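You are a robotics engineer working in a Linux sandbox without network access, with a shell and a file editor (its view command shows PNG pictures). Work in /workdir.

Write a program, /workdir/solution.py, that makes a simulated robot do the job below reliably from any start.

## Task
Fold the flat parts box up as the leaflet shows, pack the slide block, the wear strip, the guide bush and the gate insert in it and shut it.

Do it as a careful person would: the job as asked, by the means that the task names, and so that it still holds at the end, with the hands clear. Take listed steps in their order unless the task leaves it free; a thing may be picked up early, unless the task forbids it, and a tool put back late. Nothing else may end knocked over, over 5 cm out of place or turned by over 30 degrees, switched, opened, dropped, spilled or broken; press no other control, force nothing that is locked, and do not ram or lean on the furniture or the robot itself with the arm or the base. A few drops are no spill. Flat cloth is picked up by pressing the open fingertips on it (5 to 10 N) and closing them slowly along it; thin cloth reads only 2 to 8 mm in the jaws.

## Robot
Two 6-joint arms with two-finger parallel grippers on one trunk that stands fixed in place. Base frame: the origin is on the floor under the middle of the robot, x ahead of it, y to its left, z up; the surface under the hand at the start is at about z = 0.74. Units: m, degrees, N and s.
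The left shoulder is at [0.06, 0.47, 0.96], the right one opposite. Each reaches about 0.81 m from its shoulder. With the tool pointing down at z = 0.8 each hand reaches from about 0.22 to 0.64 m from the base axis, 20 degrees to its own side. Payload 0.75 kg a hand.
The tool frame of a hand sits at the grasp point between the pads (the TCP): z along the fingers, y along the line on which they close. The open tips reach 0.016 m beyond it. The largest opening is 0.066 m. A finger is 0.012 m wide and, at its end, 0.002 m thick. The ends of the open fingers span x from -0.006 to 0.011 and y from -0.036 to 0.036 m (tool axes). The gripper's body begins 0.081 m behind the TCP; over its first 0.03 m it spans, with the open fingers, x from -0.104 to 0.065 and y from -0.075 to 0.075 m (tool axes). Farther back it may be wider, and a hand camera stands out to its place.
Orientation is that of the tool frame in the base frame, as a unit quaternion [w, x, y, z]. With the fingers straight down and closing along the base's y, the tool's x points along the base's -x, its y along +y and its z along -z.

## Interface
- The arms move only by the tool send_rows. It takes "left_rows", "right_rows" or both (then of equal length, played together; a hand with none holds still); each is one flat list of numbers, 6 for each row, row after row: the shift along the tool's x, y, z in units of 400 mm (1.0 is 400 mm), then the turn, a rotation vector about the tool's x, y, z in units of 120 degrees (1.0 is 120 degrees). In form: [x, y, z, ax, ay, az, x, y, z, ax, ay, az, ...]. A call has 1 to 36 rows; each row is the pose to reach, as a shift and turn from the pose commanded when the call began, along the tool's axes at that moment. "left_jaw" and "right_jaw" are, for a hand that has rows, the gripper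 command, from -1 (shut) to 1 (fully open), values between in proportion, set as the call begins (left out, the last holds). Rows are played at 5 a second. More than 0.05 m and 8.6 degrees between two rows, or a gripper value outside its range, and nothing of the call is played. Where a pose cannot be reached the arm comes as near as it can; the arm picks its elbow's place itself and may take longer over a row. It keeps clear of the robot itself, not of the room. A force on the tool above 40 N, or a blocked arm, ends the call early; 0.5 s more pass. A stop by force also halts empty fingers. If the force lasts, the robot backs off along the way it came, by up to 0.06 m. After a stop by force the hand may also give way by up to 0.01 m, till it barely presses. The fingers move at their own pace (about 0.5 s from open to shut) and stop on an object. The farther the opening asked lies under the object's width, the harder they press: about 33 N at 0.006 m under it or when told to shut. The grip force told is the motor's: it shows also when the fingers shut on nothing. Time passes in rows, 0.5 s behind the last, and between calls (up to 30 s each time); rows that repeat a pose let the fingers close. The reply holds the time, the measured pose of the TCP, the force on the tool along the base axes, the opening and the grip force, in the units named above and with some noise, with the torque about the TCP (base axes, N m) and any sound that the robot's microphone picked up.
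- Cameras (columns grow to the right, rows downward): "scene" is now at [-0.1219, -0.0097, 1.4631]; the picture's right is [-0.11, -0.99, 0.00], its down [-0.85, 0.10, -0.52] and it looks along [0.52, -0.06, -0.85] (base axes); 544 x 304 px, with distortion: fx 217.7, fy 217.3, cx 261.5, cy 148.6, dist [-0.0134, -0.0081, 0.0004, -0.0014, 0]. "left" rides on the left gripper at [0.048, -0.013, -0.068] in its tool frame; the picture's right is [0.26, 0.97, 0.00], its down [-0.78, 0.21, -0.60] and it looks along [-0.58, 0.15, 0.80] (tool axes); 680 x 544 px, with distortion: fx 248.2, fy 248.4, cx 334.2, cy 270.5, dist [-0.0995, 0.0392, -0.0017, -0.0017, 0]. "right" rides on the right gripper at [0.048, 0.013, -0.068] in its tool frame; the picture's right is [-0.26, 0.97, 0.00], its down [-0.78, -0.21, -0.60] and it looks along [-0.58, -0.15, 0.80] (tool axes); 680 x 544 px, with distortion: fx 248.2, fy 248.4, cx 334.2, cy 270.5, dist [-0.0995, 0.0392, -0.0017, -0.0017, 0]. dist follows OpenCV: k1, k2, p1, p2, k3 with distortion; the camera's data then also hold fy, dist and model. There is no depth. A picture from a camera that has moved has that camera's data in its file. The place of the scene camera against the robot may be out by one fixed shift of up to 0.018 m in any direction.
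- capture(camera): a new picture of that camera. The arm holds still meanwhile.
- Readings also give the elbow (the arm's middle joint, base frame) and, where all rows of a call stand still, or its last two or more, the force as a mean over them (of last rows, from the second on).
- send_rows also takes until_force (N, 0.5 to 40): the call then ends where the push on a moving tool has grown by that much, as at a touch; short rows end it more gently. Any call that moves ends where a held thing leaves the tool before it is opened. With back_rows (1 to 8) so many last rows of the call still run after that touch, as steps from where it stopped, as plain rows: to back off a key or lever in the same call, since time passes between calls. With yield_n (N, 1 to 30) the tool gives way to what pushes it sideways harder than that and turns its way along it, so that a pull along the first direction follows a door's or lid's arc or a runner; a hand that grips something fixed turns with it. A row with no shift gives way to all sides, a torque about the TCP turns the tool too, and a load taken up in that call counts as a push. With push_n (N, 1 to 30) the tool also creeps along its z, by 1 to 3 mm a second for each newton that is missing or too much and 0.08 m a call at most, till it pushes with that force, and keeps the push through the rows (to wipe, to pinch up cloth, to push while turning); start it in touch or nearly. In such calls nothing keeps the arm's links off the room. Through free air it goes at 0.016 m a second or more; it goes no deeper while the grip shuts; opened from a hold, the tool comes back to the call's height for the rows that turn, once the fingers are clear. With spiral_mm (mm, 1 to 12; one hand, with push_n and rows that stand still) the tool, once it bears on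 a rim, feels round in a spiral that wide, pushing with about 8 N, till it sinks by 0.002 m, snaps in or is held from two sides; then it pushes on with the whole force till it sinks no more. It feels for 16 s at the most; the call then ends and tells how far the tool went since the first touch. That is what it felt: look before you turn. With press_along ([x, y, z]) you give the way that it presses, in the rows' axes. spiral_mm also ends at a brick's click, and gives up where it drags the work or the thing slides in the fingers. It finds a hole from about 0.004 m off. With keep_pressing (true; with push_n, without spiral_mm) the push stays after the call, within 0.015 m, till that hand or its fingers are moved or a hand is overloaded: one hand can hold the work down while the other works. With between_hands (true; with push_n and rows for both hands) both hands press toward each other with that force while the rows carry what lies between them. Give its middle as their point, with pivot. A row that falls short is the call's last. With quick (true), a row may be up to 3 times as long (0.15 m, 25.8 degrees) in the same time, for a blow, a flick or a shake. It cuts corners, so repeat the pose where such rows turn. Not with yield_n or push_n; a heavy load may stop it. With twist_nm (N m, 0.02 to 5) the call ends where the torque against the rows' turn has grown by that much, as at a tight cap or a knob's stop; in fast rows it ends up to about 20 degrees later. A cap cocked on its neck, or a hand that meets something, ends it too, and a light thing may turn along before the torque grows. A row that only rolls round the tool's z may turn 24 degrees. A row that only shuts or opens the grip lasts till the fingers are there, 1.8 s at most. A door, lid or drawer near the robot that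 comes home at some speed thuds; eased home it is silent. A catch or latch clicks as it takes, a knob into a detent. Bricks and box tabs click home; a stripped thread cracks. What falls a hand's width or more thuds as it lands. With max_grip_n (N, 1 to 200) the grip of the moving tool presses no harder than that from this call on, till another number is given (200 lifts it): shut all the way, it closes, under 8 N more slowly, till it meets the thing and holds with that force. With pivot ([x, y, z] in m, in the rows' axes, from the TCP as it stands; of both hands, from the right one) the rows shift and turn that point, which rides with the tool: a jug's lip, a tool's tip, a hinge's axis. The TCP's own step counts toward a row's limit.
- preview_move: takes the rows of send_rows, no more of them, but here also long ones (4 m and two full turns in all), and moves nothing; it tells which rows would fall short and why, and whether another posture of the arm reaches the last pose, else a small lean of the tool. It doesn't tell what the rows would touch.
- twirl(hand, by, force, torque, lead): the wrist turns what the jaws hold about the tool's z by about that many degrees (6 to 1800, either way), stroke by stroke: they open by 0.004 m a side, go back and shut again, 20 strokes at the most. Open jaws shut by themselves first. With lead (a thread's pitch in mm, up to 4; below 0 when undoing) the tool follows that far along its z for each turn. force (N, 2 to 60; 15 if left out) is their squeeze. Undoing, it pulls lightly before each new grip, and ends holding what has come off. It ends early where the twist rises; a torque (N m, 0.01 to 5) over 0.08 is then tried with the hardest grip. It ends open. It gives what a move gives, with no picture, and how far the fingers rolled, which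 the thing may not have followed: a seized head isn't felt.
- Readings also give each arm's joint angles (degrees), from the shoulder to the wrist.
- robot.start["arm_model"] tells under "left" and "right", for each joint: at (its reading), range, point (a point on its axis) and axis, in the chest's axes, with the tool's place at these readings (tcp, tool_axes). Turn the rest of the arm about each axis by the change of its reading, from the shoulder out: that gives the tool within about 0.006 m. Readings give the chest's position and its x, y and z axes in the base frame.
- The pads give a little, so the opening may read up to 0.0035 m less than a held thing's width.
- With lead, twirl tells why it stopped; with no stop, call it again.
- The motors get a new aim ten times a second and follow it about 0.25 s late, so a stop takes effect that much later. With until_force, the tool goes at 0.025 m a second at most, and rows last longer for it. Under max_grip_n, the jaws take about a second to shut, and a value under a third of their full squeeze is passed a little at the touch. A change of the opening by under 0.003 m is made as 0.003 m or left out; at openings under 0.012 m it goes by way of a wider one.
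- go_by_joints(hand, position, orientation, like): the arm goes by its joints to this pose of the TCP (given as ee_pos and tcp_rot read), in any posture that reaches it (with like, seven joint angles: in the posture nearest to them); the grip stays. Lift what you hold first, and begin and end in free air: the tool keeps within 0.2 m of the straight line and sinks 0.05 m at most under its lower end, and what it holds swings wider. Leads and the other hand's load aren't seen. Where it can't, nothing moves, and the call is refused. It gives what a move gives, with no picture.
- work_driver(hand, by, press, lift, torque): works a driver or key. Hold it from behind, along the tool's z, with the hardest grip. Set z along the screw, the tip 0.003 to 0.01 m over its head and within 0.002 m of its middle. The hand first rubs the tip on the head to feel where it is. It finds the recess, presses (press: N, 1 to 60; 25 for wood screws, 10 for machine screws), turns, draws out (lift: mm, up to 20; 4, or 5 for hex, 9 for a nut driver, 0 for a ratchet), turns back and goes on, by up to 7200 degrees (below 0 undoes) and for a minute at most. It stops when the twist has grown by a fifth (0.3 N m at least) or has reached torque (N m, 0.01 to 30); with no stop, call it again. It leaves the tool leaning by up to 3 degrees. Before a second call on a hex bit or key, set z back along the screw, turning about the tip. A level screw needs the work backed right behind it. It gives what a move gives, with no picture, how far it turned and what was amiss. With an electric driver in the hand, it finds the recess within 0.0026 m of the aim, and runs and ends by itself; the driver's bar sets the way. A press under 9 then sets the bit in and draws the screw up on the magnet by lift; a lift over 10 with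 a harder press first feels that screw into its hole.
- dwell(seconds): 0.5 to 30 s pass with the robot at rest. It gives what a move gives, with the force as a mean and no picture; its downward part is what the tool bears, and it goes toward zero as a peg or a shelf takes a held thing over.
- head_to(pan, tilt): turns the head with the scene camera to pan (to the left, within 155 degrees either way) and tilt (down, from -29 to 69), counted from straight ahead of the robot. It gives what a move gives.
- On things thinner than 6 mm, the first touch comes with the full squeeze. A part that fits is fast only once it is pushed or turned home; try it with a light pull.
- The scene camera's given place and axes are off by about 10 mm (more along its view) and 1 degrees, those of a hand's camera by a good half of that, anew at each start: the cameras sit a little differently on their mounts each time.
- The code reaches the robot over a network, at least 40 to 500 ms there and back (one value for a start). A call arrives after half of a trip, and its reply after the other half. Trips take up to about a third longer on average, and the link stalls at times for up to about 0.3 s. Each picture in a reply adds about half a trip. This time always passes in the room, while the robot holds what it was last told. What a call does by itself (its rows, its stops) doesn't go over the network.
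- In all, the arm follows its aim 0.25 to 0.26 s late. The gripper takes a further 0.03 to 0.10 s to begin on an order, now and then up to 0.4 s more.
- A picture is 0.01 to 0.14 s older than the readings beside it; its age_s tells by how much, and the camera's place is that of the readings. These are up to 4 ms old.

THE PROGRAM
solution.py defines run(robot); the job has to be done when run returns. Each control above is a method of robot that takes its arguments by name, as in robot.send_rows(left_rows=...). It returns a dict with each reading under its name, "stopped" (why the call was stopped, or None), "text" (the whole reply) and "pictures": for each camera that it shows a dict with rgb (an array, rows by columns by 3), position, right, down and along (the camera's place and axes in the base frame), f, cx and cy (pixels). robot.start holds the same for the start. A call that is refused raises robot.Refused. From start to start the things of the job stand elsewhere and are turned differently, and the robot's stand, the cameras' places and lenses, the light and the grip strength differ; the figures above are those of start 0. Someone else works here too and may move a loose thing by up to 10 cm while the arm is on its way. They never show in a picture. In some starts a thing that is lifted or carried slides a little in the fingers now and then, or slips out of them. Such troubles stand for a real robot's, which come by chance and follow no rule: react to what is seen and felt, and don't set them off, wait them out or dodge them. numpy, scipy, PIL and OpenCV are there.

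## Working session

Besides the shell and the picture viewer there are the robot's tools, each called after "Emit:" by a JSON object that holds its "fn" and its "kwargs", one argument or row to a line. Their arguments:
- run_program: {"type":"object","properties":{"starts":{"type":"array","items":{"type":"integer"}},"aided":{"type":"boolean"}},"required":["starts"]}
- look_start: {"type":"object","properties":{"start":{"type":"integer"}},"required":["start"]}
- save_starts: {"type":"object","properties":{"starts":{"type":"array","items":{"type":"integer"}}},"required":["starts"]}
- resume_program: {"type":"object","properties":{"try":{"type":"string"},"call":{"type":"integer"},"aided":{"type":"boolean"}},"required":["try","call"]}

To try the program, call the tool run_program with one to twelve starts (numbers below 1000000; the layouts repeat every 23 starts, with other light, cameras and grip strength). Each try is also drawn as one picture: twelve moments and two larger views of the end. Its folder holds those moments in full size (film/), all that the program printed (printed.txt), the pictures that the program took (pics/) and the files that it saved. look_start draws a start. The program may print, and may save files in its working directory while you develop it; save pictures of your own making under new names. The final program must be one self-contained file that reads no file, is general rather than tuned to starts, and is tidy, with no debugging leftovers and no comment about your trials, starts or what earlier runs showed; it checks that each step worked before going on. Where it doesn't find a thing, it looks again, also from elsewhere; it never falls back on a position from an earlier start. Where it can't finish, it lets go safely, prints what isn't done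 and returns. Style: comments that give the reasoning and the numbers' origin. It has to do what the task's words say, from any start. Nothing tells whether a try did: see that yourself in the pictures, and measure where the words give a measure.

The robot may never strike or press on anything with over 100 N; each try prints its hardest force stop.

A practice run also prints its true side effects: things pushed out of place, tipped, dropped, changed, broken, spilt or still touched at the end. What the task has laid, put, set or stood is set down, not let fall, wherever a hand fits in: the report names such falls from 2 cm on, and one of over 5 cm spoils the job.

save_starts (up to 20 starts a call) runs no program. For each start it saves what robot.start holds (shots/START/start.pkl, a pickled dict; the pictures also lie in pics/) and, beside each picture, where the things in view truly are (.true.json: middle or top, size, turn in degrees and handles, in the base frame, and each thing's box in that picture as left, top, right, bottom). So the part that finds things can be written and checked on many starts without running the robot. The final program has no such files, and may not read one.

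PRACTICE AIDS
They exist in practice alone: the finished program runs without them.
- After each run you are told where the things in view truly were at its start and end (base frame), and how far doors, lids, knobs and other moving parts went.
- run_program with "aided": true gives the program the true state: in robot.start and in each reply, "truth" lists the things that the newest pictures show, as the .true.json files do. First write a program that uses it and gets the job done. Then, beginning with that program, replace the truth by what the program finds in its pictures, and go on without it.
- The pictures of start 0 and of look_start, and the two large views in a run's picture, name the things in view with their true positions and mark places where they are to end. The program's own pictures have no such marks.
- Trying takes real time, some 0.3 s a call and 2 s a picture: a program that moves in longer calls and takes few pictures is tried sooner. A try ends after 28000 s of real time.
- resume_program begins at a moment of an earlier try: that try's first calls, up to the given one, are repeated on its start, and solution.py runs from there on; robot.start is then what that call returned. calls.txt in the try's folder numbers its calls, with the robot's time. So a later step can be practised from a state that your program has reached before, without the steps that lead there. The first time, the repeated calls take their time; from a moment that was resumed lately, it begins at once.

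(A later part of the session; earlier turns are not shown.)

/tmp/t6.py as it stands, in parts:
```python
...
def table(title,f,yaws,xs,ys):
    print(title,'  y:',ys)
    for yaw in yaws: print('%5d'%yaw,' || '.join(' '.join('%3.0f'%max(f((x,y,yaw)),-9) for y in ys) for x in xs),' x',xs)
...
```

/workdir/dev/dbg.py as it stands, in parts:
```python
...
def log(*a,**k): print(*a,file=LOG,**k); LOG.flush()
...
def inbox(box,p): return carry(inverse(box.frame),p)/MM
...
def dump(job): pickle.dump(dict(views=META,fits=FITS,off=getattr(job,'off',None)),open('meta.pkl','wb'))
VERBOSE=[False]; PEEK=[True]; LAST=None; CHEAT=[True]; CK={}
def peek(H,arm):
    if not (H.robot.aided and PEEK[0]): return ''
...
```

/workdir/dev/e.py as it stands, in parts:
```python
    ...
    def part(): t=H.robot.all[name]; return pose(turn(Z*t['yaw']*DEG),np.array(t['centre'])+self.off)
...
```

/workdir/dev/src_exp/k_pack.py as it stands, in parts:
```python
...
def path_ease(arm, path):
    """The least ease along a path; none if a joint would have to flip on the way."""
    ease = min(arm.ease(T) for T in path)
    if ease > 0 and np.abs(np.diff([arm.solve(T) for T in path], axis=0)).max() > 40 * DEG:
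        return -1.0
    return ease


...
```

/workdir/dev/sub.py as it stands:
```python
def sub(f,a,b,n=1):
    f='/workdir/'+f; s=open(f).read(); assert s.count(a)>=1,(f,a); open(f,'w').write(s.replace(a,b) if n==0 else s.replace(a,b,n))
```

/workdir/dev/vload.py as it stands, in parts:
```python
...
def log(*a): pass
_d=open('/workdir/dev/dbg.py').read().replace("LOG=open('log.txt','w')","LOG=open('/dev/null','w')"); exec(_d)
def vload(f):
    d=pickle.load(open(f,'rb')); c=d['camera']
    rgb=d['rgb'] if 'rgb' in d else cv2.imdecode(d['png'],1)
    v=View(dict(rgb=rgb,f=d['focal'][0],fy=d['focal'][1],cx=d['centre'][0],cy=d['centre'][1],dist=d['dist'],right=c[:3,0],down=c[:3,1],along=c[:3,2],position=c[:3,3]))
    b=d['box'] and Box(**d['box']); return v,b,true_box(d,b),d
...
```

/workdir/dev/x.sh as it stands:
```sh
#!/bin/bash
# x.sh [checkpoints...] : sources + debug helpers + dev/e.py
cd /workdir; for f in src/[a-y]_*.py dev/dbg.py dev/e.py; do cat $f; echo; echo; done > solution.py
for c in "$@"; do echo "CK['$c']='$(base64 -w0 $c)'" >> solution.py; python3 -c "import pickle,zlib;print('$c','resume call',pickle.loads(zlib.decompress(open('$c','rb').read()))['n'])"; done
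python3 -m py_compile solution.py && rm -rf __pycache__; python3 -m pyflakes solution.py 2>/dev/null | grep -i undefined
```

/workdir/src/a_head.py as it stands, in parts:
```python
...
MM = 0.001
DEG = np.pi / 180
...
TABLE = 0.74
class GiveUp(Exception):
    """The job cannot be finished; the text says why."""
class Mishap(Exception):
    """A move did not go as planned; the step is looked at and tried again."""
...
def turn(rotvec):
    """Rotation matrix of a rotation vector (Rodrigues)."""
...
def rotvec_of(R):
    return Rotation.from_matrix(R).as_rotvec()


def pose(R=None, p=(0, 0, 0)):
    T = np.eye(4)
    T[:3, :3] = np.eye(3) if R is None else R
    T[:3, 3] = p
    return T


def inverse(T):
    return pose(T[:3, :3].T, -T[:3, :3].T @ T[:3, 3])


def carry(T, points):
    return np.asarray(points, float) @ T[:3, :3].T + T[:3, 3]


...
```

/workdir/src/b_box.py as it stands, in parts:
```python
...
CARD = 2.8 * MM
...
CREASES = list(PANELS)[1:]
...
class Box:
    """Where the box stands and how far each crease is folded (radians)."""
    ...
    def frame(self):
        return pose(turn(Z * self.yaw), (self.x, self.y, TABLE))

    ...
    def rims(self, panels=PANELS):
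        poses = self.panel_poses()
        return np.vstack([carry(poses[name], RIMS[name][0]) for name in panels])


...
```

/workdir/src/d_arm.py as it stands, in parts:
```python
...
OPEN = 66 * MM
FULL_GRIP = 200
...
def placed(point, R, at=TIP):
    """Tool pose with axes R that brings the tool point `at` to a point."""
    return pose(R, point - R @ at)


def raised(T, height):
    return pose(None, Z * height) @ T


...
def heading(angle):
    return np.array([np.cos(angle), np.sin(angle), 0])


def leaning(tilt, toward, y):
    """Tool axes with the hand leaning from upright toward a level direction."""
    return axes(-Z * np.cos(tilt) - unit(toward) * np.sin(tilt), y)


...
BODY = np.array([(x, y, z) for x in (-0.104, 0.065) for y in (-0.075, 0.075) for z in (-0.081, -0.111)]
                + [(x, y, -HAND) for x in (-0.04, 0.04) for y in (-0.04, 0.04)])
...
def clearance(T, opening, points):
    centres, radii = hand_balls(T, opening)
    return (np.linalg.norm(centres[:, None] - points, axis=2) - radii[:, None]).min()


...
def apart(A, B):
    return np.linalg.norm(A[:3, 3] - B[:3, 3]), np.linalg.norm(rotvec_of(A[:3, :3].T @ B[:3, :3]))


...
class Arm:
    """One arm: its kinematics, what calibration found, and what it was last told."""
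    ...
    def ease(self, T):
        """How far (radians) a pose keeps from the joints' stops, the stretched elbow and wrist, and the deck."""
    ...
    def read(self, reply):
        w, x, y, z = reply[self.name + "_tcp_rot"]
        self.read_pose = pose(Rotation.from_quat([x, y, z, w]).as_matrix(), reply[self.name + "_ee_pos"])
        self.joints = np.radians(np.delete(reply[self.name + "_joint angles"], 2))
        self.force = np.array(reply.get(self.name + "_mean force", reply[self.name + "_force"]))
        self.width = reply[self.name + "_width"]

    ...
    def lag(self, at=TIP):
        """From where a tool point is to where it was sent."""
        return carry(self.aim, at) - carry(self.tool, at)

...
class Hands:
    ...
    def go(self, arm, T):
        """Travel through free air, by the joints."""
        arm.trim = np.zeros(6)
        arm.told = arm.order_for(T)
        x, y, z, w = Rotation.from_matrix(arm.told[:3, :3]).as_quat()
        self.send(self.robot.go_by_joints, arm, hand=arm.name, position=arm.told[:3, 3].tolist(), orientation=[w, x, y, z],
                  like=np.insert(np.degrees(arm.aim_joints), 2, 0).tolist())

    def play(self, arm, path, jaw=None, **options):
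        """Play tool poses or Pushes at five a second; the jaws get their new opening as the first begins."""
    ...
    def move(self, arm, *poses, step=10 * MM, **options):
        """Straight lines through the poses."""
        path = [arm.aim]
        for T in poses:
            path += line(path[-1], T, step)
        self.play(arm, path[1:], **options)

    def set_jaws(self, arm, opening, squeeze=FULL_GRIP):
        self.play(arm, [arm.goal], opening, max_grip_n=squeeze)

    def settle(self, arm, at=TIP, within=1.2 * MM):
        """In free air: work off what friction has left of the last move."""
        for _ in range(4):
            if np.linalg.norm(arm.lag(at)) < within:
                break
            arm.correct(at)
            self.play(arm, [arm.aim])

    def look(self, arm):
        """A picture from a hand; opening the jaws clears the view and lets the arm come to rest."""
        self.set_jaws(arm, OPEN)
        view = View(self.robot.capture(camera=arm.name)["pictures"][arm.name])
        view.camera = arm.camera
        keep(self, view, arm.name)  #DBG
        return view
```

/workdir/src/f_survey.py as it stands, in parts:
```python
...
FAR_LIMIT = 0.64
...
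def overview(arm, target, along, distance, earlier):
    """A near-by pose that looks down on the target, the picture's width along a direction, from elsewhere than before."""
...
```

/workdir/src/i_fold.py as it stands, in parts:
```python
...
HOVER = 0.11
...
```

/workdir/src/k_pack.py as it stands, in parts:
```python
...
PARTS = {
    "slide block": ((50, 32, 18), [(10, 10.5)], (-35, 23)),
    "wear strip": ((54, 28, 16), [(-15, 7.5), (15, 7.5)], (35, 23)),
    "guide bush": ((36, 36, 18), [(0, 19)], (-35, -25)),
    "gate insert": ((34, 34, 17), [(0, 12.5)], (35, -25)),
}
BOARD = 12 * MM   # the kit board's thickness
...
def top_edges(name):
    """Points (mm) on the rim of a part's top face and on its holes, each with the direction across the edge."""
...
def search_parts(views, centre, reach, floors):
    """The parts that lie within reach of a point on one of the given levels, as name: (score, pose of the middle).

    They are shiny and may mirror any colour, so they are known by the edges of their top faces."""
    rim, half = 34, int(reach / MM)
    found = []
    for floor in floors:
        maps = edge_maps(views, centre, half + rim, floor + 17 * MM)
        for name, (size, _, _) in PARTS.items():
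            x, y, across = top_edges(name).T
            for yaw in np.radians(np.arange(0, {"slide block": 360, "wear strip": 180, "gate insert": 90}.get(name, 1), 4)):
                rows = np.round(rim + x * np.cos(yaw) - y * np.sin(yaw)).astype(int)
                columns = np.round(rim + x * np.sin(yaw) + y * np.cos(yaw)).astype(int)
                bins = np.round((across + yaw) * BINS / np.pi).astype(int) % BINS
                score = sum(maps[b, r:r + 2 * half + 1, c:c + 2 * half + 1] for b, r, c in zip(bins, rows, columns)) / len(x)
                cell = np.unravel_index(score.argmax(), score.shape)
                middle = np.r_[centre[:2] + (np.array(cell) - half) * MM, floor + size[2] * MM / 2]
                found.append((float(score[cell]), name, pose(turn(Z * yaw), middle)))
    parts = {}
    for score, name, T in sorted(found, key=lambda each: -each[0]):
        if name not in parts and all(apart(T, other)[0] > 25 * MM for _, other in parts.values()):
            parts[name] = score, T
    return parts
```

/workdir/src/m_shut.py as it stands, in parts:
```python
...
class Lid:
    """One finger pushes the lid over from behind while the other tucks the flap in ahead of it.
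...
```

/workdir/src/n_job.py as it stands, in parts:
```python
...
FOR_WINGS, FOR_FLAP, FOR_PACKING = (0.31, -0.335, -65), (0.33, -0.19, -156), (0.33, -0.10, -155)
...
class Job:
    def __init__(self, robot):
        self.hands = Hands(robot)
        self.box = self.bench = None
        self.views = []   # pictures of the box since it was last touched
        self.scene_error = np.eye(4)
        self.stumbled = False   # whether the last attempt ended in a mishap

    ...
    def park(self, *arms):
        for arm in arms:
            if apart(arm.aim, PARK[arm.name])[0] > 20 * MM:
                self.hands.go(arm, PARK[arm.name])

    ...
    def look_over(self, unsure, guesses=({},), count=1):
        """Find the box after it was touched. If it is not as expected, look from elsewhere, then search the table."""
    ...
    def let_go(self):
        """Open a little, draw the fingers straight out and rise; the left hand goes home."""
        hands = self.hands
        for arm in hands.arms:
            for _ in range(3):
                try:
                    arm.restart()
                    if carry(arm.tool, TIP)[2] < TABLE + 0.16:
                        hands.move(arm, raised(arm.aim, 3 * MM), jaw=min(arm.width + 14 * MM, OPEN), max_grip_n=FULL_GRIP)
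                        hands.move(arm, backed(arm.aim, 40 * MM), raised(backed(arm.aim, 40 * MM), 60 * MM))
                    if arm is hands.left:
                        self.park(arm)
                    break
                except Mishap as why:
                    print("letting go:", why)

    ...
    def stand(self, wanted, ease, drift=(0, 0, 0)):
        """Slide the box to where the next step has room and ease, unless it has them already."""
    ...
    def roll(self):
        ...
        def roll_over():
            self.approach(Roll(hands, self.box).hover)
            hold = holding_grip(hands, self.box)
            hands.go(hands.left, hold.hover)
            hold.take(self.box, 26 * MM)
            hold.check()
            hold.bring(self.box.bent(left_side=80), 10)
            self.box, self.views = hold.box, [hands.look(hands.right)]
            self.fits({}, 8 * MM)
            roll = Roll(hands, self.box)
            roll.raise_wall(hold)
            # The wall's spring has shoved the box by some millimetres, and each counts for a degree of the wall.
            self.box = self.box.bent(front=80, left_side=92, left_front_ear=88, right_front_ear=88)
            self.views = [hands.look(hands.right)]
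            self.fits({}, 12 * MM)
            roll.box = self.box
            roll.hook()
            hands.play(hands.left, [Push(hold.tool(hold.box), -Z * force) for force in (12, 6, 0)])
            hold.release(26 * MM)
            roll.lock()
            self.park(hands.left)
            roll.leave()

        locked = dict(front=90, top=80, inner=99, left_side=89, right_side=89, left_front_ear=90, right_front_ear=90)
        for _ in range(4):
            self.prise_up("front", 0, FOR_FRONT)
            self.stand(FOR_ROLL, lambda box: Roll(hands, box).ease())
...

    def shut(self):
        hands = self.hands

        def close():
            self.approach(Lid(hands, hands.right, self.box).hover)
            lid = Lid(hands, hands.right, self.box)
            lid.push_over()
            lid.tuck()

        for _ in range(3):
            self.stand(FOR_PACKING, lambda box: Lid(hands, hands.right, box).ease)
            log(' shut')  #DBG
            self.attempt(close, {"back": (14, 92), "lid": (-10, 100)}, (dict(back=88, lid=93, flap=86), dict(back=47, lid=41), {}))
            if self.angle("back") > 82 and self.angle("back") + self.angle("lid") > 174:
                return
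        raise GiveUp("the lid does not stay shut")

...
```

```bash
cd /workdir; python3 - <<'E'
exec(open('/workdir/dev/sub.py').read())
sub('src/k_pack.py','''    parts = {}
    for score, name, T in sorted(found, key=lambda each: -each[0]):
        if name not in parts and all(apart(T, other)[0] > 25 * MM for _, other in parts.values()):
            parts[name] = score, T
    return parts
''','''    parts = {}
    for score, name, T in sorted(found, key=lambda each: -each[0]):
        # A part in full view scores 0.73 or more; another part, print or a corner of the box 0.6 at most.
        if score > 0.66 and name not in parts and all(apart(T, other)[0] > 25 * MM for other in parts.values()):
            parts[name] = T
            scores[name] = score  #DBG
    return parts


scores = {}  #DBG
def part_rim(name, T):
    return carry(T, np.insert(top_edges(name)[:32, :2], 2, PARTS[name][0][2] / 2, 1) * MM)


def in_place(name, T, box):
    """Whether a part lies on the box's floor, near enough to its place to leave the others theirs."""
    x, y, z = carry(inverse(box.frame), T[:3, 3]) / MM
    return np.hypot(*np.subtract((x, y), PARTS[name][2])) < 13 and z < PARTS[name][0][2] / 2 + 8


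class Transfer:
    """One way to take a part and set it in the box; the hand leans, as the box is at the end of its reach."""

    def __init__(self, hands, name, part, box, obstacles, toward, side, lean, way):
        self.hands, self.arm, self.name = hands, hands.left, name
        size, _, place = PARTS[name]
        self.width = (size[0] if name == "guide bush" else np.abs(np.cross(toward, Z)) @ size) * MM
        self.opening = min(self.width + 20 * MM, OPEN)
        R = leaning(lean, toward, side * np.cross(toward, Z))
        seat = placed(R @ Z * (size[2] * MM / 2 - 4 * MM) / np.cos(lean), R)
        self.target = box.frame @ pose(turn(Z * (-np.pi / 2 - np.arctan2(toward[1], toward[0]))), np.r_[place, size[2] / 2] * MM + Z * CARD)
        self.pick, self.place = part @ seat, self.target @ seat
        self.hover = raised(self.pick, 80 * MM)
        swing = rotvec_of(self.target[:3, :3] @ part[:3, :3].T)[2]
        swing -= 2 * np.pi * np.sign(swing) * way
        n = int(max(apart(part, self.target)[0] / (20 * MM), abs(swing) / (7 * DEG))) + 1
        self.path = []
        for share in np.linspace(0, 1, n + 1):
            middle = part[:3, 3] + share * (self.target[:3, 3] - part[:3, 3])
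            # It is carried 14 mm above the other parts, and near the box 14 mm above its walls.
            outside = (np.abs(carry(inverse(box.frame), middle))[:2] / MM - (93, 73)).max()
            middle[2] = TABLE + (np.interp(outside, (45, 90), (66, 44)) + size[2] / 2) * MM
            self.path.append(pose(turn(Z * swing * share) @ part[:3, :3], middle) @ seat)
        self.ease = self.arm.path_ease([self.hover, self.pick] + self.path + [self.place])
        self.room = min(clearance(self.place, self.width + 8 * MM, obstacles), clearance(self.pick, self.opening, obstacles) + 4 * MM,
                        FAR_LIMIT + 20 * MM - max(carry(T, BODY)[:, 0].max() for T in self.path))

    def check(self):
        if abs(self.arm.width - self.width) > 5 * MM:
            raise Mishap(f"the {self.name} is not in the jaws")

    def run(self):
        hands, arm = self.hands, self.arm
        hands.move(arm, raised(self.pick, 24 * MM), step=20 * MM, jaw=self.opening, max_grip_n=FULL_GRIP)
        hands.settle(arm)
        hands.move(arm, self.pick)
        if arm.lag()[2] < -7 * MM:
            raise Mishap(f"a finger has come down on something beside the {self.name}")
        hands.settle(arm)
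        hands.set_jaws(arm, 0)
        log('   width %.1f' % (arm.width / MM), arm.lag() / MM)  #DBG
        self.check()
        hands.move(arm, self.path[0])
        self.check()
        hands.play(arm, self.path)
        hands.settle(arm)
        log('   carried %.1f' % (arm.width / MM), arm.lag() / MM)  #DBG
        self.check()
        hands.move(arm, raised(self.place, 14 * MM), step=8 * MM)
        hands.settle(arm)
        hands.move(arm, raised(self.place, -2 * MM), step=3 * MM)
        log('   down %.1f' % (arm.width / MM), arm.lag() / MM, arm.force)  #DBG
        hands.set_jaws(arm, self.width + 8 * MM)
        hands.move(arm, raised(self.place, 0.1), step=15 * MM)


def floor_pin(arm, box, x):
    """The shut fingers on the floor, leaning in over the front wall, clear of the other hand; with their ease."""
    poses = [box.frame @ placed(np.array([x, -10 * MM, CARD]), leaning(28 * DEG, -Y, side * X)) for side in (1, -1)]
    return max(((min(arm.ease(T), arm.ease(raised(T, HOVER))), T) for T in poses), key=lambda pair: pair[0])


def packing_ease(arm, box):
    """Ease of the left hand over the box's far corners."""
    return min(max(arm.ease(box.frame @ placed(np.array([x, 23, 7]) * MM, leaning(lean * DEG, -Y, side * X)))
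                   for lean in (16, 25, 34) for side in (1, -1)) for x in (-35, 35))


def best_transfer(hands, name, parts, box):
    obstacles = np.vstack([box.rims(CREASES)] + [part_rim(other, T) for other, T in parts.items() if other != name])
    directions = np.radians(np.arange(0, 360, 30 if name == "guide bush" else 90))
    leans = np.radians((6, 12, 18, 24) if PARTS[name][2][1] < 0 else (16, 22, 28, 34))
    choice = [Transfer(hands, name, parts[name], box, obstacles, heading(d), side, lean, way)
              for d in directions for side in (1, -1) for lean in leans for way in (0, 1)]
    # A grip across the length leaves only 6 mm beside each finger, so it is second choice.
    return max((t for t in choice if t.ease > 0), default=None,
               key=lambda t: min(t.ease / DEG, 10, t.room / MM + 3) - 7 * (t.width > 40 * MM) - 0.1 * len(t.path))
''')
sub('src/k_pack.py','''as name: (score, pose of the middle).''','''as name: pose of the middle.''')
sub('src/n_job.py','''        self.scene_error = np.eye(4)
''','''        self.parts = {}   # where each part was last seen
        self.scene_error = np.eye(4)
''')
sub('src/n_job.py','''    def shut(self):
''','''    # ---- packing and shutting
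    def find_part(self, name):
        """Look where the part was last seen, then along the table. A second picture from elsewhere tells its height."""
        hands, left = self.hands, self.hands.left
        targets = [self.parts.pop(name)[:3, 3]] if name in self.parts else []
        targets += [np.array([x, y, TABLE]) for y in (0.15, -0.05, 0.33) for x in (0.42, 0.31, 0.53)] + [self.box.frame[:3, 3]]
        for target in targets:
            views = []
            while len(views) < 2:
                hands.go(left, overview(left, target, Y, 0.28, views))
                views.append(hands.look(left))
                seen = search_parts(views, target, 0.2, (TABLE + BOARD, TABLE + CARD / 2))
                parted(self, seen)  #DBG
                self.parts.update(seen)
                if name not in seen:
                    break
                target = seen[name][:3, 3]
            else:
                return
        raise GiveUp(f"the {name} was not found")

    def still_there(self, name):
        """Whether a picture from where the left hand is shows the part as last known."""
        known = self.parts[name]
        floor = known[2, 3] - PARTS[name][0][2] * MM / 2
        seen = search_parts([self.hands.look(self.hands.left)], known[:3, 3], 0.1, (floor,))
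        parted(self, seen)  #DBG
        self.parts[name] = seen.get(name, known)
        return name in seen and apart(seen[name], known)[0] < 10 * MM

    def pack(self, name):
        hands, left = self.hands, self.hands.left

        def plan():
            transfer = best_transfer(hands, name, self.parts, self.box)
            if transfer is None:
                raise Mishap(f"the {name} and its place are not both within reach")
            return transfer

        for _ in range(7):
            try:
                self.park(hands.right)
                self.find_part(name)
                if in_place(name, self.parts[name], self.box):
                    return
                hands.go(left, plan().hover)
                if not self.still_there(name):
                    continue
                transfer = plan()
                log('  ease %.0f room %.0f w %.0f lean %.0f' % (transfer.ease / DEG, transfer.room / MM, transfer.width / MM, np.degrees(np.arccos(-transfer.pick[2, 2]))))  #DBG
                if apart(left.aim, transfer.hover)[1] > 20 * DEG:
                    hands.go(left, transfer.hover)
                transfer.run()
                self.parts[name] = transfer.target
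                if self.still_there(name) and in_place(name, self.parts[name], self.box):
                    return
            except Mishap as why:
                print("mishap:", why)
                log('  MISHAP', why)  #DBG
                self.let_go()
            self.park(left)
            self.views = []
            self.look_over({}, count=2)
            self.stand(FOR_PACKING, lambda box: packing_ease(left, box))
        raise GiveUp(f"the {name} is not in the box")

    def shut(self):
''')
sub('src/n_job.py','''        for _ in range(3):
            self.stand(FOR_PACKING, lambda box: Lid(hands, hands.right, box).ease)
''','''        self.park(hands.left)
        self.views = []
        self.look_over({}, count=2)
        for _ in range(3):
            self.stand(FOR_PACKING, lambda box: Lid(hands, hands.right, box).ease)
''')
open('dev/e.py','w').write('LAST=None\n')
open('dev/dbg.py','a').write('''def parted(job,seen):
    A=job.hands.robot.all; o=[]
    for n,T in seen.items():
        e='' if n not in A else ' e%.0f z%.0f'%(np.linalg.norm((T[:3,3]-job.off-A[n]['centre'])[:2])/MM,(T[2,3]-A[n]['centre'][2])/MM)
        o.append('%s %.2f [%.0f %.0f %.0f]%s'%(n.split()[1],scores[n],*inbox(job.box,T[:3,3]),e))
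    log('  parts',job.hands.robot.n,' | '.join(o))
''')
E
cat dev/sub.py; dev/x.sh; cat > /tmp/p4.py <<'E'
exec(open('/workdir/dev/vload.py').read())
import pickle,zlib,time
for run in ('072_start13','072_start16','072_start20'):
    d=pickle.loads(zlib.decompress(open(f'runs/{run}/step13.ck','rb').read()))
    class H: left=Arm('left')
    vars(H.left).update(d['arms'][0]); box=Box(**d['box'])
    parts={n:pose(turn(Z*d['all'][n]['yaw']*DEG),d['all'][n]['centre']) for n in PARTS}
    for n in PARTS:
        t0=time.time(); t=best_transfer(H,n,parts,box); parts[n]=t.target
        print(run,n,'%.1fs ease %.0f room %.0f w %.0f lean %.0f n %d'%(time.time()-t0,t.ease/DEG,t.room/MM,t.width/MM,np.degrees(np.arccos(-t.pick[2,2])),len(t.path)))
    for y in (0.15,-.05,.33):
        for x in (.42,.31,.53):
            T=overview(H.left,np.array([x,y,TABLE]),Y,.28,[]); print(np.round(T[:3,3],2),end=' ')
    print()
E
python3 /tmp/p4.py
```

```text
def sub(f,a,b,n=1):
    f='/workdir/'+f; s=open(f).read(); assert s.count(a)>=1,(f,a); open(f,'w').write(s.replace(a,b) if n==0 else s.replace(a,b,n))
072_start13 slide block 0.6s ease 6 room 7 w 32 lean 22 n 15
072_start13 wear strip 0.5s ease 5 room 10 w 28 lean 22 n 15
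072_start13 guide bush 1.4s ease 11 room 7 w 36 lean 12 n 12
072_start13 gate insert 0.5s ease 8 room 10 w 34 lean 12 n 18
[0.4 0.2 0.9] [0.3 0.2 0.9] [0.5 0.2 0.9] [0.4 0.  0.9] [0.3 0.  0.9] [0.4 0.1 0.9] [0.4 0.3 0.9] [0.3 0.3 0.9] [0.5 0.3 0.9] 
072_start16 slide block 0.4s ease 8 room 7 w 32 lean 22 n 12
072_start16 wear strip 0.4s ease 9 room 10 w 28 lean 22 n 17
072_start16 guide bush 1.3s ease 13 room 7 w 36 lean 12 n 9
072_start16 gate insert 0.4s ease 13 room 9 w 34 lean 12 n 18
[0.4 0.2 0.9] [0.3 0.2 0.9] [0.5 0.2 0.9] [0.4 0.  0.9] [0.3 0.  0.9] [0.4 0.1 0.9] [0.4 0.3 0.9] [0.3 0.3 0.9] [0.5 0.3 0.9] 
072_start20 slide block 0.5s ease 9 room 7 w 32 lean 22 n 14
072_start20 wear strip 0.5s ease 9 room 10 w 28 lean 22 n 19
072_start20 guide bush 1.4s ease 13 room 7 w 36 lean 12 n 11
072_start20 gate insert 0.5s ease 14 room 10 w 34 lean 12 n 19
[0.4 0.2 0.9] [0.3 0.2 0.9] [0.5 0.2 0.9] [0.4 0.  0.9] [0.3 0.  0.9] [0.4 0.1 0.9] [0.4 0.3 0.9] [0.3 0.3 0.9] [0.5 0.3 0.9] 
```

```bash
cd /workdir
dev/x.sh
```

```text
(no output)
```

Emit:
{"fn": "run_program", "kwargs": {
  "starts": [5,10,17,20,1,6,9,19,4,7,15,22],
  "aided": true
}}

```text
start 5: the program ran to its end; ended at 1552 s after 1069 calls; force stops 1, the hardest at 45 N; side effects: none; picture: runs/075_start5/film.png
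truly, at the start (base frame, m): flat parts box middle [0.422, -0.258, 0.741], turned -113.0 degrees; slide block middle [0.325, 0.043, 0.761], turned 69.0 degrees; flat parts box inside top [0.424, -0.258, 0.743], turned -113.0 degrees; wear strip middle [0.439, 0.098, 0.76], turned 69.0 degrees; guide bush middle [0.357, 0.129, 0.761], turned 69.0 degrees; gate insert middle [0.406, 0.012, 0.76], turned 69.0 degrees; grey kit board middle [0.389, 0.067, 0.746], turned 69.0 degrees; flat parts box front wall middle [0.334, -0.221, 0.741], turned to -0.0 degrees (shut 90.0, open 0.0); flat parts box wall top middle [0.308, -0.21, 0.741], turned to -0.0 degrees (shut 90.0, open 0.0); flat parts box inner wall middle [0.283, -0.199, 0.741], turned to 0.0 degrees (shut 90.0, open 0.0); flat parts box right front ear middle [0.288, -0.327, 0.741], turned to -0.0 degrees (shut 90.0, open 0.0); flat parts box left front ear middle [0.377, -0.113, 0.741], turned to -0.0 degrees (shut 90.0, open 0.0); flat parts box right side middle [0.378, -0.365, 0.741], turned to 0.0 degrees (shut 90.0, open 0.0); flat parts box left side middle [0.467, -0.15, 0.741], turned to 0.0 degrees (shut 90.0, open 0.0); flat parts box back wall middle [0.511, -0.295, 0.741], turned to -0.0 degrees (shut 90.0, open 0.0); flat parts box right back ear middle [0.466, -0.402, 0.741], turned to 0.0 degrees (shut 90.0, open 0.0)
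truly, at the end (base frame, m): flat parts box middle [0.311, -0.134, 0.741], turned -174.0 degrees; slide block middle [0.349, -0.155, 0.752], turned 97.0 degrees; flat parts box inside top [0.311, -0.136, 0.743], turned -174.0 degrees; wear strip middle [0.279, -0.163, 0.751], turned 97.0 degrees; guide bush middle [0.343, -0.108, 0.752], turned 105.0 degrees; gate insert middle [0.274, -0.115, 0.751], turned 94.0 degrees; flat parts box back wall middle [0.319, -0.207, 0.766], turned to 87.5 degrees (shut 90.0, open 0.0); flat parts box right back ear middle [0.255, -0.21, 0.766], turned to 89.6 degrees (shut 90.0, open 0.0); flat parts box left back ear middle [0.383, -0.195, 0.766], turned to 89.6 degrees (shut 90.0, open 0.0); flat parts box lid middle [0.312, -0.142, 0.79], turned to 93.0 degrees (shut 90.0, open 0.0); flat parts box right lid wing middle [0.226, -0.148, 0.771], turned to 92.9 degrees (shut 90.0, open 0.0); flat parts box right side middle [0.22, -0.145, 0.766], turned to 89.3 degrees (shut 90.0, open 0.0); flat parts box left lid wing middle [0.397, -0.129, 0.771], turned to 93.6 degrees (shut 90.0, open 0.0); grey kit board middle [0.389, 0.067, 0.746], turned 69.0 degrees; flat parts box left side middle [0.402, -0.124, 0.766], turned to 89.3 degrees (shut 90.0, open 0.0); flat parts box wall top middle [0.303, -0.066, 0.791], turned to 80.3 degrees (shut 90.0, open 0.0)
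truly, parts that move: flat parts box front wall turns from 90 (shut) to 0 (open) degrees: -0 at the start, -0.8 to 90.7 on the way, 89.5 at the end; flat parts box wall top turns from 90 (shut) to 0 (open) degrees: -0 at the start, -0 to 82.2 on the way, 80.3 at the end; flat parts box inner wall turns from 90 (shut) to 0 (open) degrees: 0 at the start, -0.5 to 137.9 on the way, 98.8 at the end; flat parts box right front ear turns from 90 (shut) to 0 (open) degrees: -0 at the start, -17.3 to 156.5 on the way, 89.6 at the end; flat parts box left front ear turns from 90 (shut) to 0 (open) degrees: -0 at the start, -24.8 to 156.7 on the way, 89.6 at the end; flat parts box right side turns from 90 (shut) to 0 (open) degrees: 0 at the start, 0 to 145.2 on the way, 89.3 at the end; flat parts box left side turns from 90 (shut) to 0 (open) degrees: 0 at the start, 0 to 148.1 on the way, 89.3 at the end; flat parts box back wall turns from 90 (shut) to 0 (open) degrees: -0 at the start, -1.3 to 90.5 on the way, 87.5 at the end
mishap: stopped in row 3 (right hand): the force on the tool passed its limit at 45 N (the readings are from after the stop); the commanded pose is now the measured one

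start 10: the program ran to its end; ended at 1202 s after 918 calls; force stops 1, the hardest at 40 N; side effects: none; picture: runs/075_start10/film.png
truly, at the start (base frame, m): flat parts box middle [0.304, -0.189, 0.741], turned -120.0 degrees; slide block middle [0.443, 0.187, 0.761], turned -21.0 degrees; flat parts box inside top [0.305, -0.19, 0.743], turned -120.0 degrees; wear strip middle [0.498, 0.074, 0.76], turned -21.0 degrees; guide bush middle [0.529, 0.155, 0.761], turned -21.0 degrees; gate insert middle [0.412, 0.106, 0.76], turned -21.0 degrees; flat parts box back wall middle [0.387, -0.237, 0.741], turned to -0.0 degrees (shut 90.0, open 0.0); flat parts box left back ear middle [0.445, -0.136, 0.741], turned to 0.0 degrees (shut 90.0, open 0.0); flat parts box left side middle [0.362, -0.088, 0.741], turned to 0.0 degrees (shut 90.0, open 0.0); flat parts box lid middle [0.466, -0.283, 0.741], turned to -0.0 degrees (shut 90.0, open 0.0); flat parts box left lid wing middle [0.521, -0.193, 0.741], turned to 0.0 degrees (shut 90.0, open 0.0); flat parts box right back ear middle [0.328, -0.337, 0.741], turned to 0.0 degrees (shut 90.0, open 0.0); flat parts box right side middle [0.245, -0.289, 0.741], turned to 0.0 degrees (shut 90.0, open 0.0); flat parts box right lid wing middle [0.415, -0.375, 0.741], turned to 0.0 degrees (shut 90.0, open 0.0); flat parts box front wall middle [0.22, -0.14, 0.741], turned to -0.0 degrees (shut 90.0, open 0.0); flat parts box lid flap middle [0.541, -0.326, 0.741], turned to 0.0 degrees (shut 90.0, open 0.0)
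truly, at the end (base frame, m): flat parts box middle [0.326, -0.098, 0.742], turned -156.0 degrees; slide block middle [0.443, 0.187, 0.761], turned -21.0 degrees; flat parts box inside top [0.327, -0.1, 0.743], turned -156.0 degrees; wear strip middle [0.498, 0.074, 0.76], turned -21.0 degrees; guide bush middle [0.529, 0.155, 0.761], turned -21.0 degrees; gate insert middle [0.412, 0.106, 0.76], turned -21.0 degrees; flat parts box right lid wing middle [0.324, -0.308, 0.76], turned to 85.4 degrees (shut 90.0, open 0.0); flat parts box lid flap middle [0.436, -0.339, 0.758], turned to 56.4 degrees (shut 90.0, open 0.0); flat parts box lid middle [0.403, -0.269, 0.742], turned to 0.1 degrees (shut 90.0, open 0.0); flat parts box right back ear middle [0.297, -0.191, 0.767], turned to 81.7 degrees (shut 90.0, open 0.0); flat parts box left lid wing middle [0.483, -0.236, 0.76], turned to 92.9 degrees (shut 90.0, open 0.0); flat parts box back wall middle [0.366, -0.186, 0.742], turned to -0.0 degrees (shut 90.0, open 0.0); grey kit board middle [0.467, 0.123, 0.746], turned -21.0 degrees; flat parts box right side middle [0.242, -0.137, 0.766], turned to 88.8 degrees (shut 90.0, open 0.0); flat parts box left back ear middle [0.415, -0.137, 0.767], turned to 82.7 degrees (shut 90.0, open 0.0)
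truly, parts that move: flat parts box back wall turns from 90 (shut) to 0 (open) degrees: -0 at the start, -1.2 to 2.4 on the way, -0 at the end; flat parts box left back ear turns from 90 (shut) to 0 (open) degrees: 0 at the start, -18.7 to 158.5 on the way, 82.7 at the end; flat parts box left side turns from 90 (shut) to 0 (open) degrees: 0 at the start, 0 to 145.6 on the way, 88.7 at the end; flat parts box lid turns from 90 (shut) to 0 (open) degrees: -0 at the start, -0.2 to 0.2 on the way, 0.1 at the end; flat parts box left lid wing turns from 90 (shut) to 0 (open) degrees: 0 at the start, 0 to 168.9 on the way, 92.9 at the end; flat parts box right back ear turns from 90 (shut) to 0 (open) degrees: 0 at the start, -24 to 159.3 on the way, 81.7 at the end; flat parts box right side turns from 90 (shut) to 0 (open) degrees: 0 at the start, 0 to 148.1 on the way, 88.8 at the end; flat parts box right lid wing turns from 90 (shut) to 0 (open) degrees: 0 at the start, 0 to 159.6 on the way, 85.4 at the end
mishap: stopped in row 4 (right hand): the force on the tool passed its limit at 40 N (the readings are from after the stop); the commanded pose is now the measured one
mishap: stopped in row 4 (right hand): the held thing left the tool; the commanded pose is now the measured one
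letting go: stopped in row 1 (right hand): the held thing left the tool; the commanded pose is now the measured one
mishap: out of reach
mishap: out of reach
mishap: out of reach
Stopped: the back wall does not come up. Not done: raise the back wall; pack the slide block; pack the wear strip; pack the guide bush; pack the gate insert; shut the lid.

start 17: the program ran to its end; ended at 1328 s after 935 calls; force stops 2, the hardest at 44 N; side effects: none; picture: runs/075_start17/film.png
truly, at the start (base frame, m): flat parts box middle [0.513, -0.172, 0.741], turned 169.0 degrees; slide block middle [0.559, 0.169, 0.761], turned -170.0 degrees; flat parts box inside top [0.512, -0.174, 0.743], turned 169.0 degrees; wear strip middle [0.453, 0.237, 0.76], turned -170.0 degrees; guide bush middle [0.469, 0.152, 0.761], turned -170.0 degrees; gate insert middle [0.543, 0.254, 0.76], turned -170.0 degrees; flat parts box right side middle [0.399, -0.15, 0.741], turned to 0.0 degrees (shut 90.0, open 0.0); flat parts box right front ear middle [0.417, -0.055, 0.741], turned to -0.0 degrees (shut 90.0, open 0.0); flat parts box right back ear middle [0.381, -0.244, 0.741], turned to 0.0 degrees (shut 90.0, open 0.0); flat parts box front wall middle [0.531, -0.078, 0.741], turned to -0.0 degrees (shut 90.0, open 0.0); flat parts box wall top middle [0.536, -0.05, 0.741], turned to -0.0 degrees (shut 90.0, open 0.0); flat parts box inner wall middle [0.541, -0.024, 0.741], turned to -0.0 degrees (shut 90.0, open 0.0); grey kit board middle [0.505, 0.211, 0.746], turned -170.0 degrees; flat parts box back wall middle [0.494, -0.267, 0.741], turned to -0.0 degrees (shut 90.0, open 0.0); flat parts box right lid wing middle [0.373, -0.339, 0.741], turned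 to 0.0 degrees (shut 90.0, open 0.0); flat parts box lid middle [0.477, -0.356, 0.741], turned to 0.0 degrees (shut 90.0, open 0.0)
truly, at the end (base frame, m): flat parts box middle [0.329, -0.1, 0.741], turned -155.0 degrees; slide block middle [0.373, -0.106, 0.752], turned 114.0 degrees; flat parts box inside top [0.33, -0.101, 0.743], turned -155.0 degrees; wear strip middle [0.31, -0.14, 0.751], turned -66.0 degrees; guide bush middle [0.353, -0.063, 0.752], turned -84.0 degrees; gate insert middle [0.288, -0.093, 0.751], turned -64.0 degrees; flat parts box lid flap middle [0.422, -0.302, 0.865], turned to 52.8 degrees (shut 90.0, open 0.0); flat parts box right lid wing middle [0.318, -0.28, 0.824], turned to 93.1 degrees (shut 90.0, open 0.0); flat parts box lid middle [0.399, -0.251, 0.807], turned to 0.1 degrees (shut 90.0, open 0.0); flat parts box left lid wing middle [0.474, -0.208, 0.824], turned to 93.3 degrees (shut 90.0, open 0.0); flat parts box right back ear middle [0.3, -0.191, 0.767], turned to 84.2 degrees (shut 90.0, open 0.0); flat parts box back wall middle [0.368, -0.183, 0.755], turned to 34.6 degrees (shut 90.0, open 0.0); grey kit board middle [0.505, 0.211, 0.746], turned -170.0 degrees; flat parts box right side middle [0.246, -0.138, 0.766], turned to 88.8 degrees (shut 90.0, open 0.0); flat parts box left back ear middle [0.418, -0.137, 0.767], turned to 84.6 degrees (shut 90.0, open 0.0); flat parts box wall top middle [0.301, -0.038, 0.791], turned to 82.0 degrees (shut 90.0, open 0.0)
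truly, parts that move: flat parts box right side turns from 90 (shut) to 0 (open) degrees: 0 at the start, -0.2 to 148.4 on the way, 88.8 at the end; flat parts box right front ear turns from 90 (shut) to 0 (open) degrees: -0 at the start, -25 to 158.9 on the way, 89.6 at the end; flat parts box right back ear turns from 90 (shut) to 0 (open) degrees: 0 at the start, -25.2 to 158.3 on the way, 84.2 at the end; flat parts box front wall turns from 90 (shut) to 0 (open) degrees: -0 at the start, -1.4 to 90.7 on the way, 89.5 at the end; flat parts box wall top turns from 90 (shut) to 0 (open) degrees: -0 at the start, -0 to 83.8 on the way, 82 at the end; flat parts box inner wall turns from 90 (shut) to 0 (open) degrees: -0 at the start, -0.4 to 140.7 on the way, 97.1 at the end; flat parts box back wall turns from 90 (shut) to 0 (open) degrees: -0 at the start, -1.3 to 84.5 on the way, 34.6 at the end; flat parts box right lid wing turns from 90 (shut) to 0 (open) degrees: 0 at the start, 0 to 169.8 on the way, 93.1 at the end
mishap: stopped in row 1 (right hand): the force on the tool passed its limit at 44 N (the readings are from after the stop); the commanded pose is now the measured one
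mishap: stopped in row 6 (right hand): the force on the tool passed its limit at 40 N (the readings are from after the stop); the commanded pose is now the measured one
Stopped: the box cannot be made out. Not done: shut the lid.

start 20: the program ran to its end; ended at 1547 s after 1138 calls; force stops 5, the hardest at 44 N; side effects: none; picture: runs/075_start20/film.png
truly, at the start (base frame, m): flat parts box middle [0.339, -0.151, 0.741], turned -79.0 degrees; slide block middle [0.481, 0.127, 0.761], turned -177.0 degrees; flat parts box inside top [0.341, -0.15, 0.743], turned -79.0 degrees; wear strip middle [0.384, 0.209, 0.76], turned -177.0 degrees; guide bush middle [0.389, 0.122, 0.761], turned -177.0 degrees; gate insert middle [0.476, 0.214, 0.76], turned -177.0 degrees; flat parts box left side middle [0.317, -0.037, 0.741], turned to 0.0 degrees (shut 90.0, open 0.0); flat parts box front wall middle [0.245, -0.169, 0.741], turned to -0.0 degrees (shut 90.0, open 0.0); flat parts box back wall middle [0.434, -0.132, 0.741], turned to -0.0 degrees (shut 90.0, open 0.0); flat parts box wall top middle [0.217, -0.174, 0.741], turned to -0.0 degrees (shut 90.0, open 0.0); flat parts box left front ear middle [0.221, -0.055, 0.741], turned to -0.0 degrees (shut 90.0, open 0.0); flat parts box left back ear middle [0.411, -0.019, 0.741], turned to 0.0 degrees (shut 90.0, open 0.0); flat parts box right side middle [0.361, -0.265, 0.741], turned to 0.0 degrees (shut 90.0, open 0.0); flat parts box inner wall middle [0.19, -0.18, 0.741], turned to -0.0 degrees (shut 90.0, open 0.0); flat parts box right front ear middle [0.266, -0.283, 0.741], turned to -0.0 degrees (shut 90.0, open 0.0); flat parts box right back ear middle [0.455,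 -0.246, 0.741], turned to 0.0 degrees (shut 90.0, open 0.0)
truly, at the end (base frame, m): flat parts box middle [0.329, -0.098, 0.741], turned -155.0 degrees; slide block middle [0.373, -0.107, 0.752], turned 114.0 degrees; flat parts box inside top [0.33, -0.1, 0.743], turned -155.0 degrees; wear strip middle [0.31, -0.141, 0.751], turned -63.0 degrees; guide bush middle [0.354, -0.061, 0.752], turned -122.0 degrees; gate insert middle [0.292, -0.096, 0.751], turned -66.0 degrees; flat parts box right back ear middle [0.3, -0.187, 0.766], turned to 89.5 degrees (shut 90.0, open 0.0); grey kit board middle [0.434, 0.176, 0.746], turned -177.0 degrees; flat parts box back wall middle [0.36, -0.164, 0.766], turned to 87.4 degrees (shut 90.0, open 0.0); flat parts box right lid wing middle [0.253, -0.138, 0.772], turned to 91.6 degrees (shut 90.0, open 0.0); flat parts box right side middle [0.246, -0.137, 0.766], turned to 89.2 degrees (shut 90.0, open 0.0); flat parts box lid middle [0.332, -0.105, 0.79], turned to 92.7 degrees (shut 90.0, open 0.0); flat parts box left back ear middle [0.416, -0.133, 0.766], turned to 89.4 degrees (shut 90.0, open 0.0); blue t-shirt middle [0.593, -0.622, 0.786], its own corners (two of the hem, then the upper outer ends) [[0.636, -0.523, 0.742], [0.617, -0.555, 0.741], [0.549, -0.523, 0.77], [0.568, -0.525, 0.744]], the middle of its top edge [0.572, -0.68, 0.819], 12% lying open; flat parts box wall top middle [0.301, -0.036, 0.791], turned to 83.5 degrees (shut 90.0, open 0.0)
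truly, parts that move: flat parts box left side turns from 90 (shut) to 0 (open) degrees: 0 at the start, 0 to 147.3 on the way, 89.6 at the end; flat parts box front wall turns from 90 (shut) to 0 (open) degrees: -0 at the start, -1.6 to 90.6 on the way, 89.4 at the end; flat parts box back wall turns from 90 (shut) to 0 (open) degrees: -0 at the start, -1.2 to 90.5 on the way, 87.4 at the end; flat parts box wall top turns from 90 (shut) to 0 (open) degrees: -0 at the start, -0 to 85.1 on the way, 83.5 at the end; flat parts box left front ear turns from 90 (shut) to 0 (open) degrees: -0 at the start, -22.5 to 157 on the way, 89.6 at the end; flat parts box left back ear turns from 90 (shut) to 0 (open) degrees: 0 at the start, -22.6 to 160 on the way, 89.4 at the end; flat parts box right side turns from 90 (shut) to 0 (open) degrees: 0 at the start, 0 to 147.2 on the way, 89.2 at the end; flat parts box inner wall turns from 90 (shut) to 0 (open) degrees: -0 at the start, -0.7 to 133.1 on the way, 95.6 at the end
mishap: stopped in row 4 (right hand): the force on the tool passed its limit at 43 N (the readings are from after the stop); the commanded pose is now the measured one
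mishap: stopped in row 1 (left hand): the force on the tool passed its limit at 44 N (the readings are from after the stop); the commanded pose is now the measured one
mishap: stopped in row 1 (left hand): the force on the tool passed its limit at 41 N (the readings are from after the stop); the commanded pose is now the measured one
mishap: stopped in row 1 (left hand): the force on the tool passed its limit at 40 N (the readings are from after the stop); the commanded pose is now the measured one
mishap: stopped in row 1 (left hand): the force on the tool passed its limit at 44 N (the readings are from after the stop); the commanded pose is now the measured one

start 1: the program ran to its end; ended at 1549 s after 938 calls; force stops 1, the hardest at 44 N; side effects: none; picture: runs/075_start1/film.png
truly, at the start (base frame, m): flat parts box middle [0.305, -0.108, 0.741], turned -106.0 degrees; slide block middle [0.406, 0.195, 0.761], turned -115.0 degrees; flat parts box inside top [0.306, -0.109, 0.743], turned -106.0 degrees; wear strip middle [0.289, 0.149, 0.76], turned -115.0 degrees; guide bush middle [0.367, 0.112, 0.761], turned -115.0 degrees; gate insert middle [0.328, 0.232, 0.76], turned -115.0 degrees; flat parts box left side middle [0.338, 0.003, 0.741], turned to 0.0 degrees (shut 90.0, open 0.0); flat parts box left back ear middle [0.429, -0.024, 0.741], turned to 0.0 degrees (shut 90.0, open 0.0); flat parts box back wall middle [0.397, -0.136, 0.741], turned to -0.0 degrees (shut 90.0, open 0.0); flat parts box left front ear middle [0.244, 0.031, 0.741], turned to -0.0 degrees (shut 90.0, open 0.0); flat parts box front wall middle [0.212, -0.081, 0.741], turned to -0.0 degrees (shut 90.0, open 0.0); grey kit board middle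 [0.34, 0.177, 0.746], turned -115.0 degrees; flat parts box left lid wing middle [0.517, -0.061, 0.741], turned to 0.0 degrees (shut 90.0, open 0.0); flat parts box lid middle [0.484, -0.161, 0.741], turned to -0.0 degrees (shut 90.0, open 0.0); flat parts box right side middle [0.272, -0.22, 0.741], turned to 0.0 degrees (shut 90.0, open 0.0); flat parts box right back ear middle [0.364, -0.247, 0.741], turned to 0.0 degrees (shut 90.0, open 0.0)
truly, at the end (base frame, m): flat parts box middle [0.326, -0.096, 0.741], turned -155.0 degrees; slide block middle [0.368, -0.103, 0.752], turned -64.0 degrees; flat parts box inside top [0.327, -0.097, 0.743], turned -155.0 degrees; wear strip middle [0.373, 0.17, 0.76], turned -113.0 degrees; guide bush middle [0.367, 0.112, 0.761], turned -115.0 degrees; gate insert middle [0.328, 0.232, 0.76], turned -115.0 degrees; flat parts box lid flap middle [0.418, -0.292, 0.869], turned to 57.4 degrees (shut 90.0, open 0.0); flat parts box right lid wing middle [0.313, -0.274, 0.827], turned to 88.6 degrees (shut 90.0, open 0.0); flat parts box lid middle [0.396, -0.245, 0.81], turned to 0.1 degrees (shut 90.0, open 0.0); grey kit board middle [0.34, 0.177, 0.746], turned -115.0 degrees; flat parts box left lid wing middle [0.471, -0.2, 0.827], turned to 90.2 degrees (shut 90.0, open 0.0); flat parts box right back ear middle [0.297, -0.187, 0.767], turned to 85.3 degrees (shut 90.0, open 0.0); flat parts box back wall middle [0.365, -0.178, 0.756], turned to 36.2 degrees (shut 90.0, open 0.0); flat parts box right side middle [0.243, -0.135, 0.766], turned to 88.7 degrees (shut 90.0, open 0.0); blue t-shirt middle [0.544, -0.621, 0.786], its own corners (two of the hem, then the upper outer ends) [[0.586, -0.523, 0.742], [0.568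, -0.555, 0.741], [0.504, -0.525, 0.77], [0.52, -0.524, 0.744]], the middle of its top edge [0.522, -0.68, 0.819], 12% lying open; flat parts box left back ear middle [0.414, -0.131, 0.767], turned to 86.3 degrees (shut 90.0, open 0.0)
truly, parts that move: flat parts box left side turns from 90 (shut) to 0 (open) degrees: 0 at the start, 0 to 144.8 on the way, 88.7 at the end; flat parts box left back ear turns from 90 (shut) to 0 (open) degrees: 0 at the start, -17 to 159.4 on the way, 86.3 at the end; flat parts box back wall turns from 90 (shut) to 0 (open) degrees: -0 at the start, -1.3 to 84.3 on the way, 36.2 at the end; flat parts box left front ear turns from 90 (shut) to 0 (open) degrees: -0 at the start, -16.8 to 160.4 on the way, 89.6 at the end; flat parts box front wall turns from 90 (shut) to 0 (open) degrees: -0 at the start, -0.9 to 90.6 on the way, 89.5 at the end; flat parts box left lid wing turns from 90 (shut) to 0 (open) degrees: 0 at the start, 0 to 162.8 on the way, 90.2 at the end; flat parts box lid turns from 90 (shut) to 0 (open) degrees: -0 at the start, -0.5 to 7 on the way, 0.1 at the end; flat parts box right side turns from 90 (shut) to 0 (open) degrees: 0 at the start, 0 to 148.6 on the way, 88.7 at the end
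mishap: stopped in row 2 (right hand): the force on the tool passed its limit at 44 N (the readings are from after the stop); the commanded pose is now the measured one
mishap: the wear strip is not in the jaws
Stopped: the box cannot be made out. Not done: pack the wear strip; pack the guide bush; pack the gate insert; shut the lid.

start 6: the program ran to its end; ended at 1521 s after 1039 calls; force stops 3, the hardest at 48 N; side effects: none; picture: runs/075_start6/film.png
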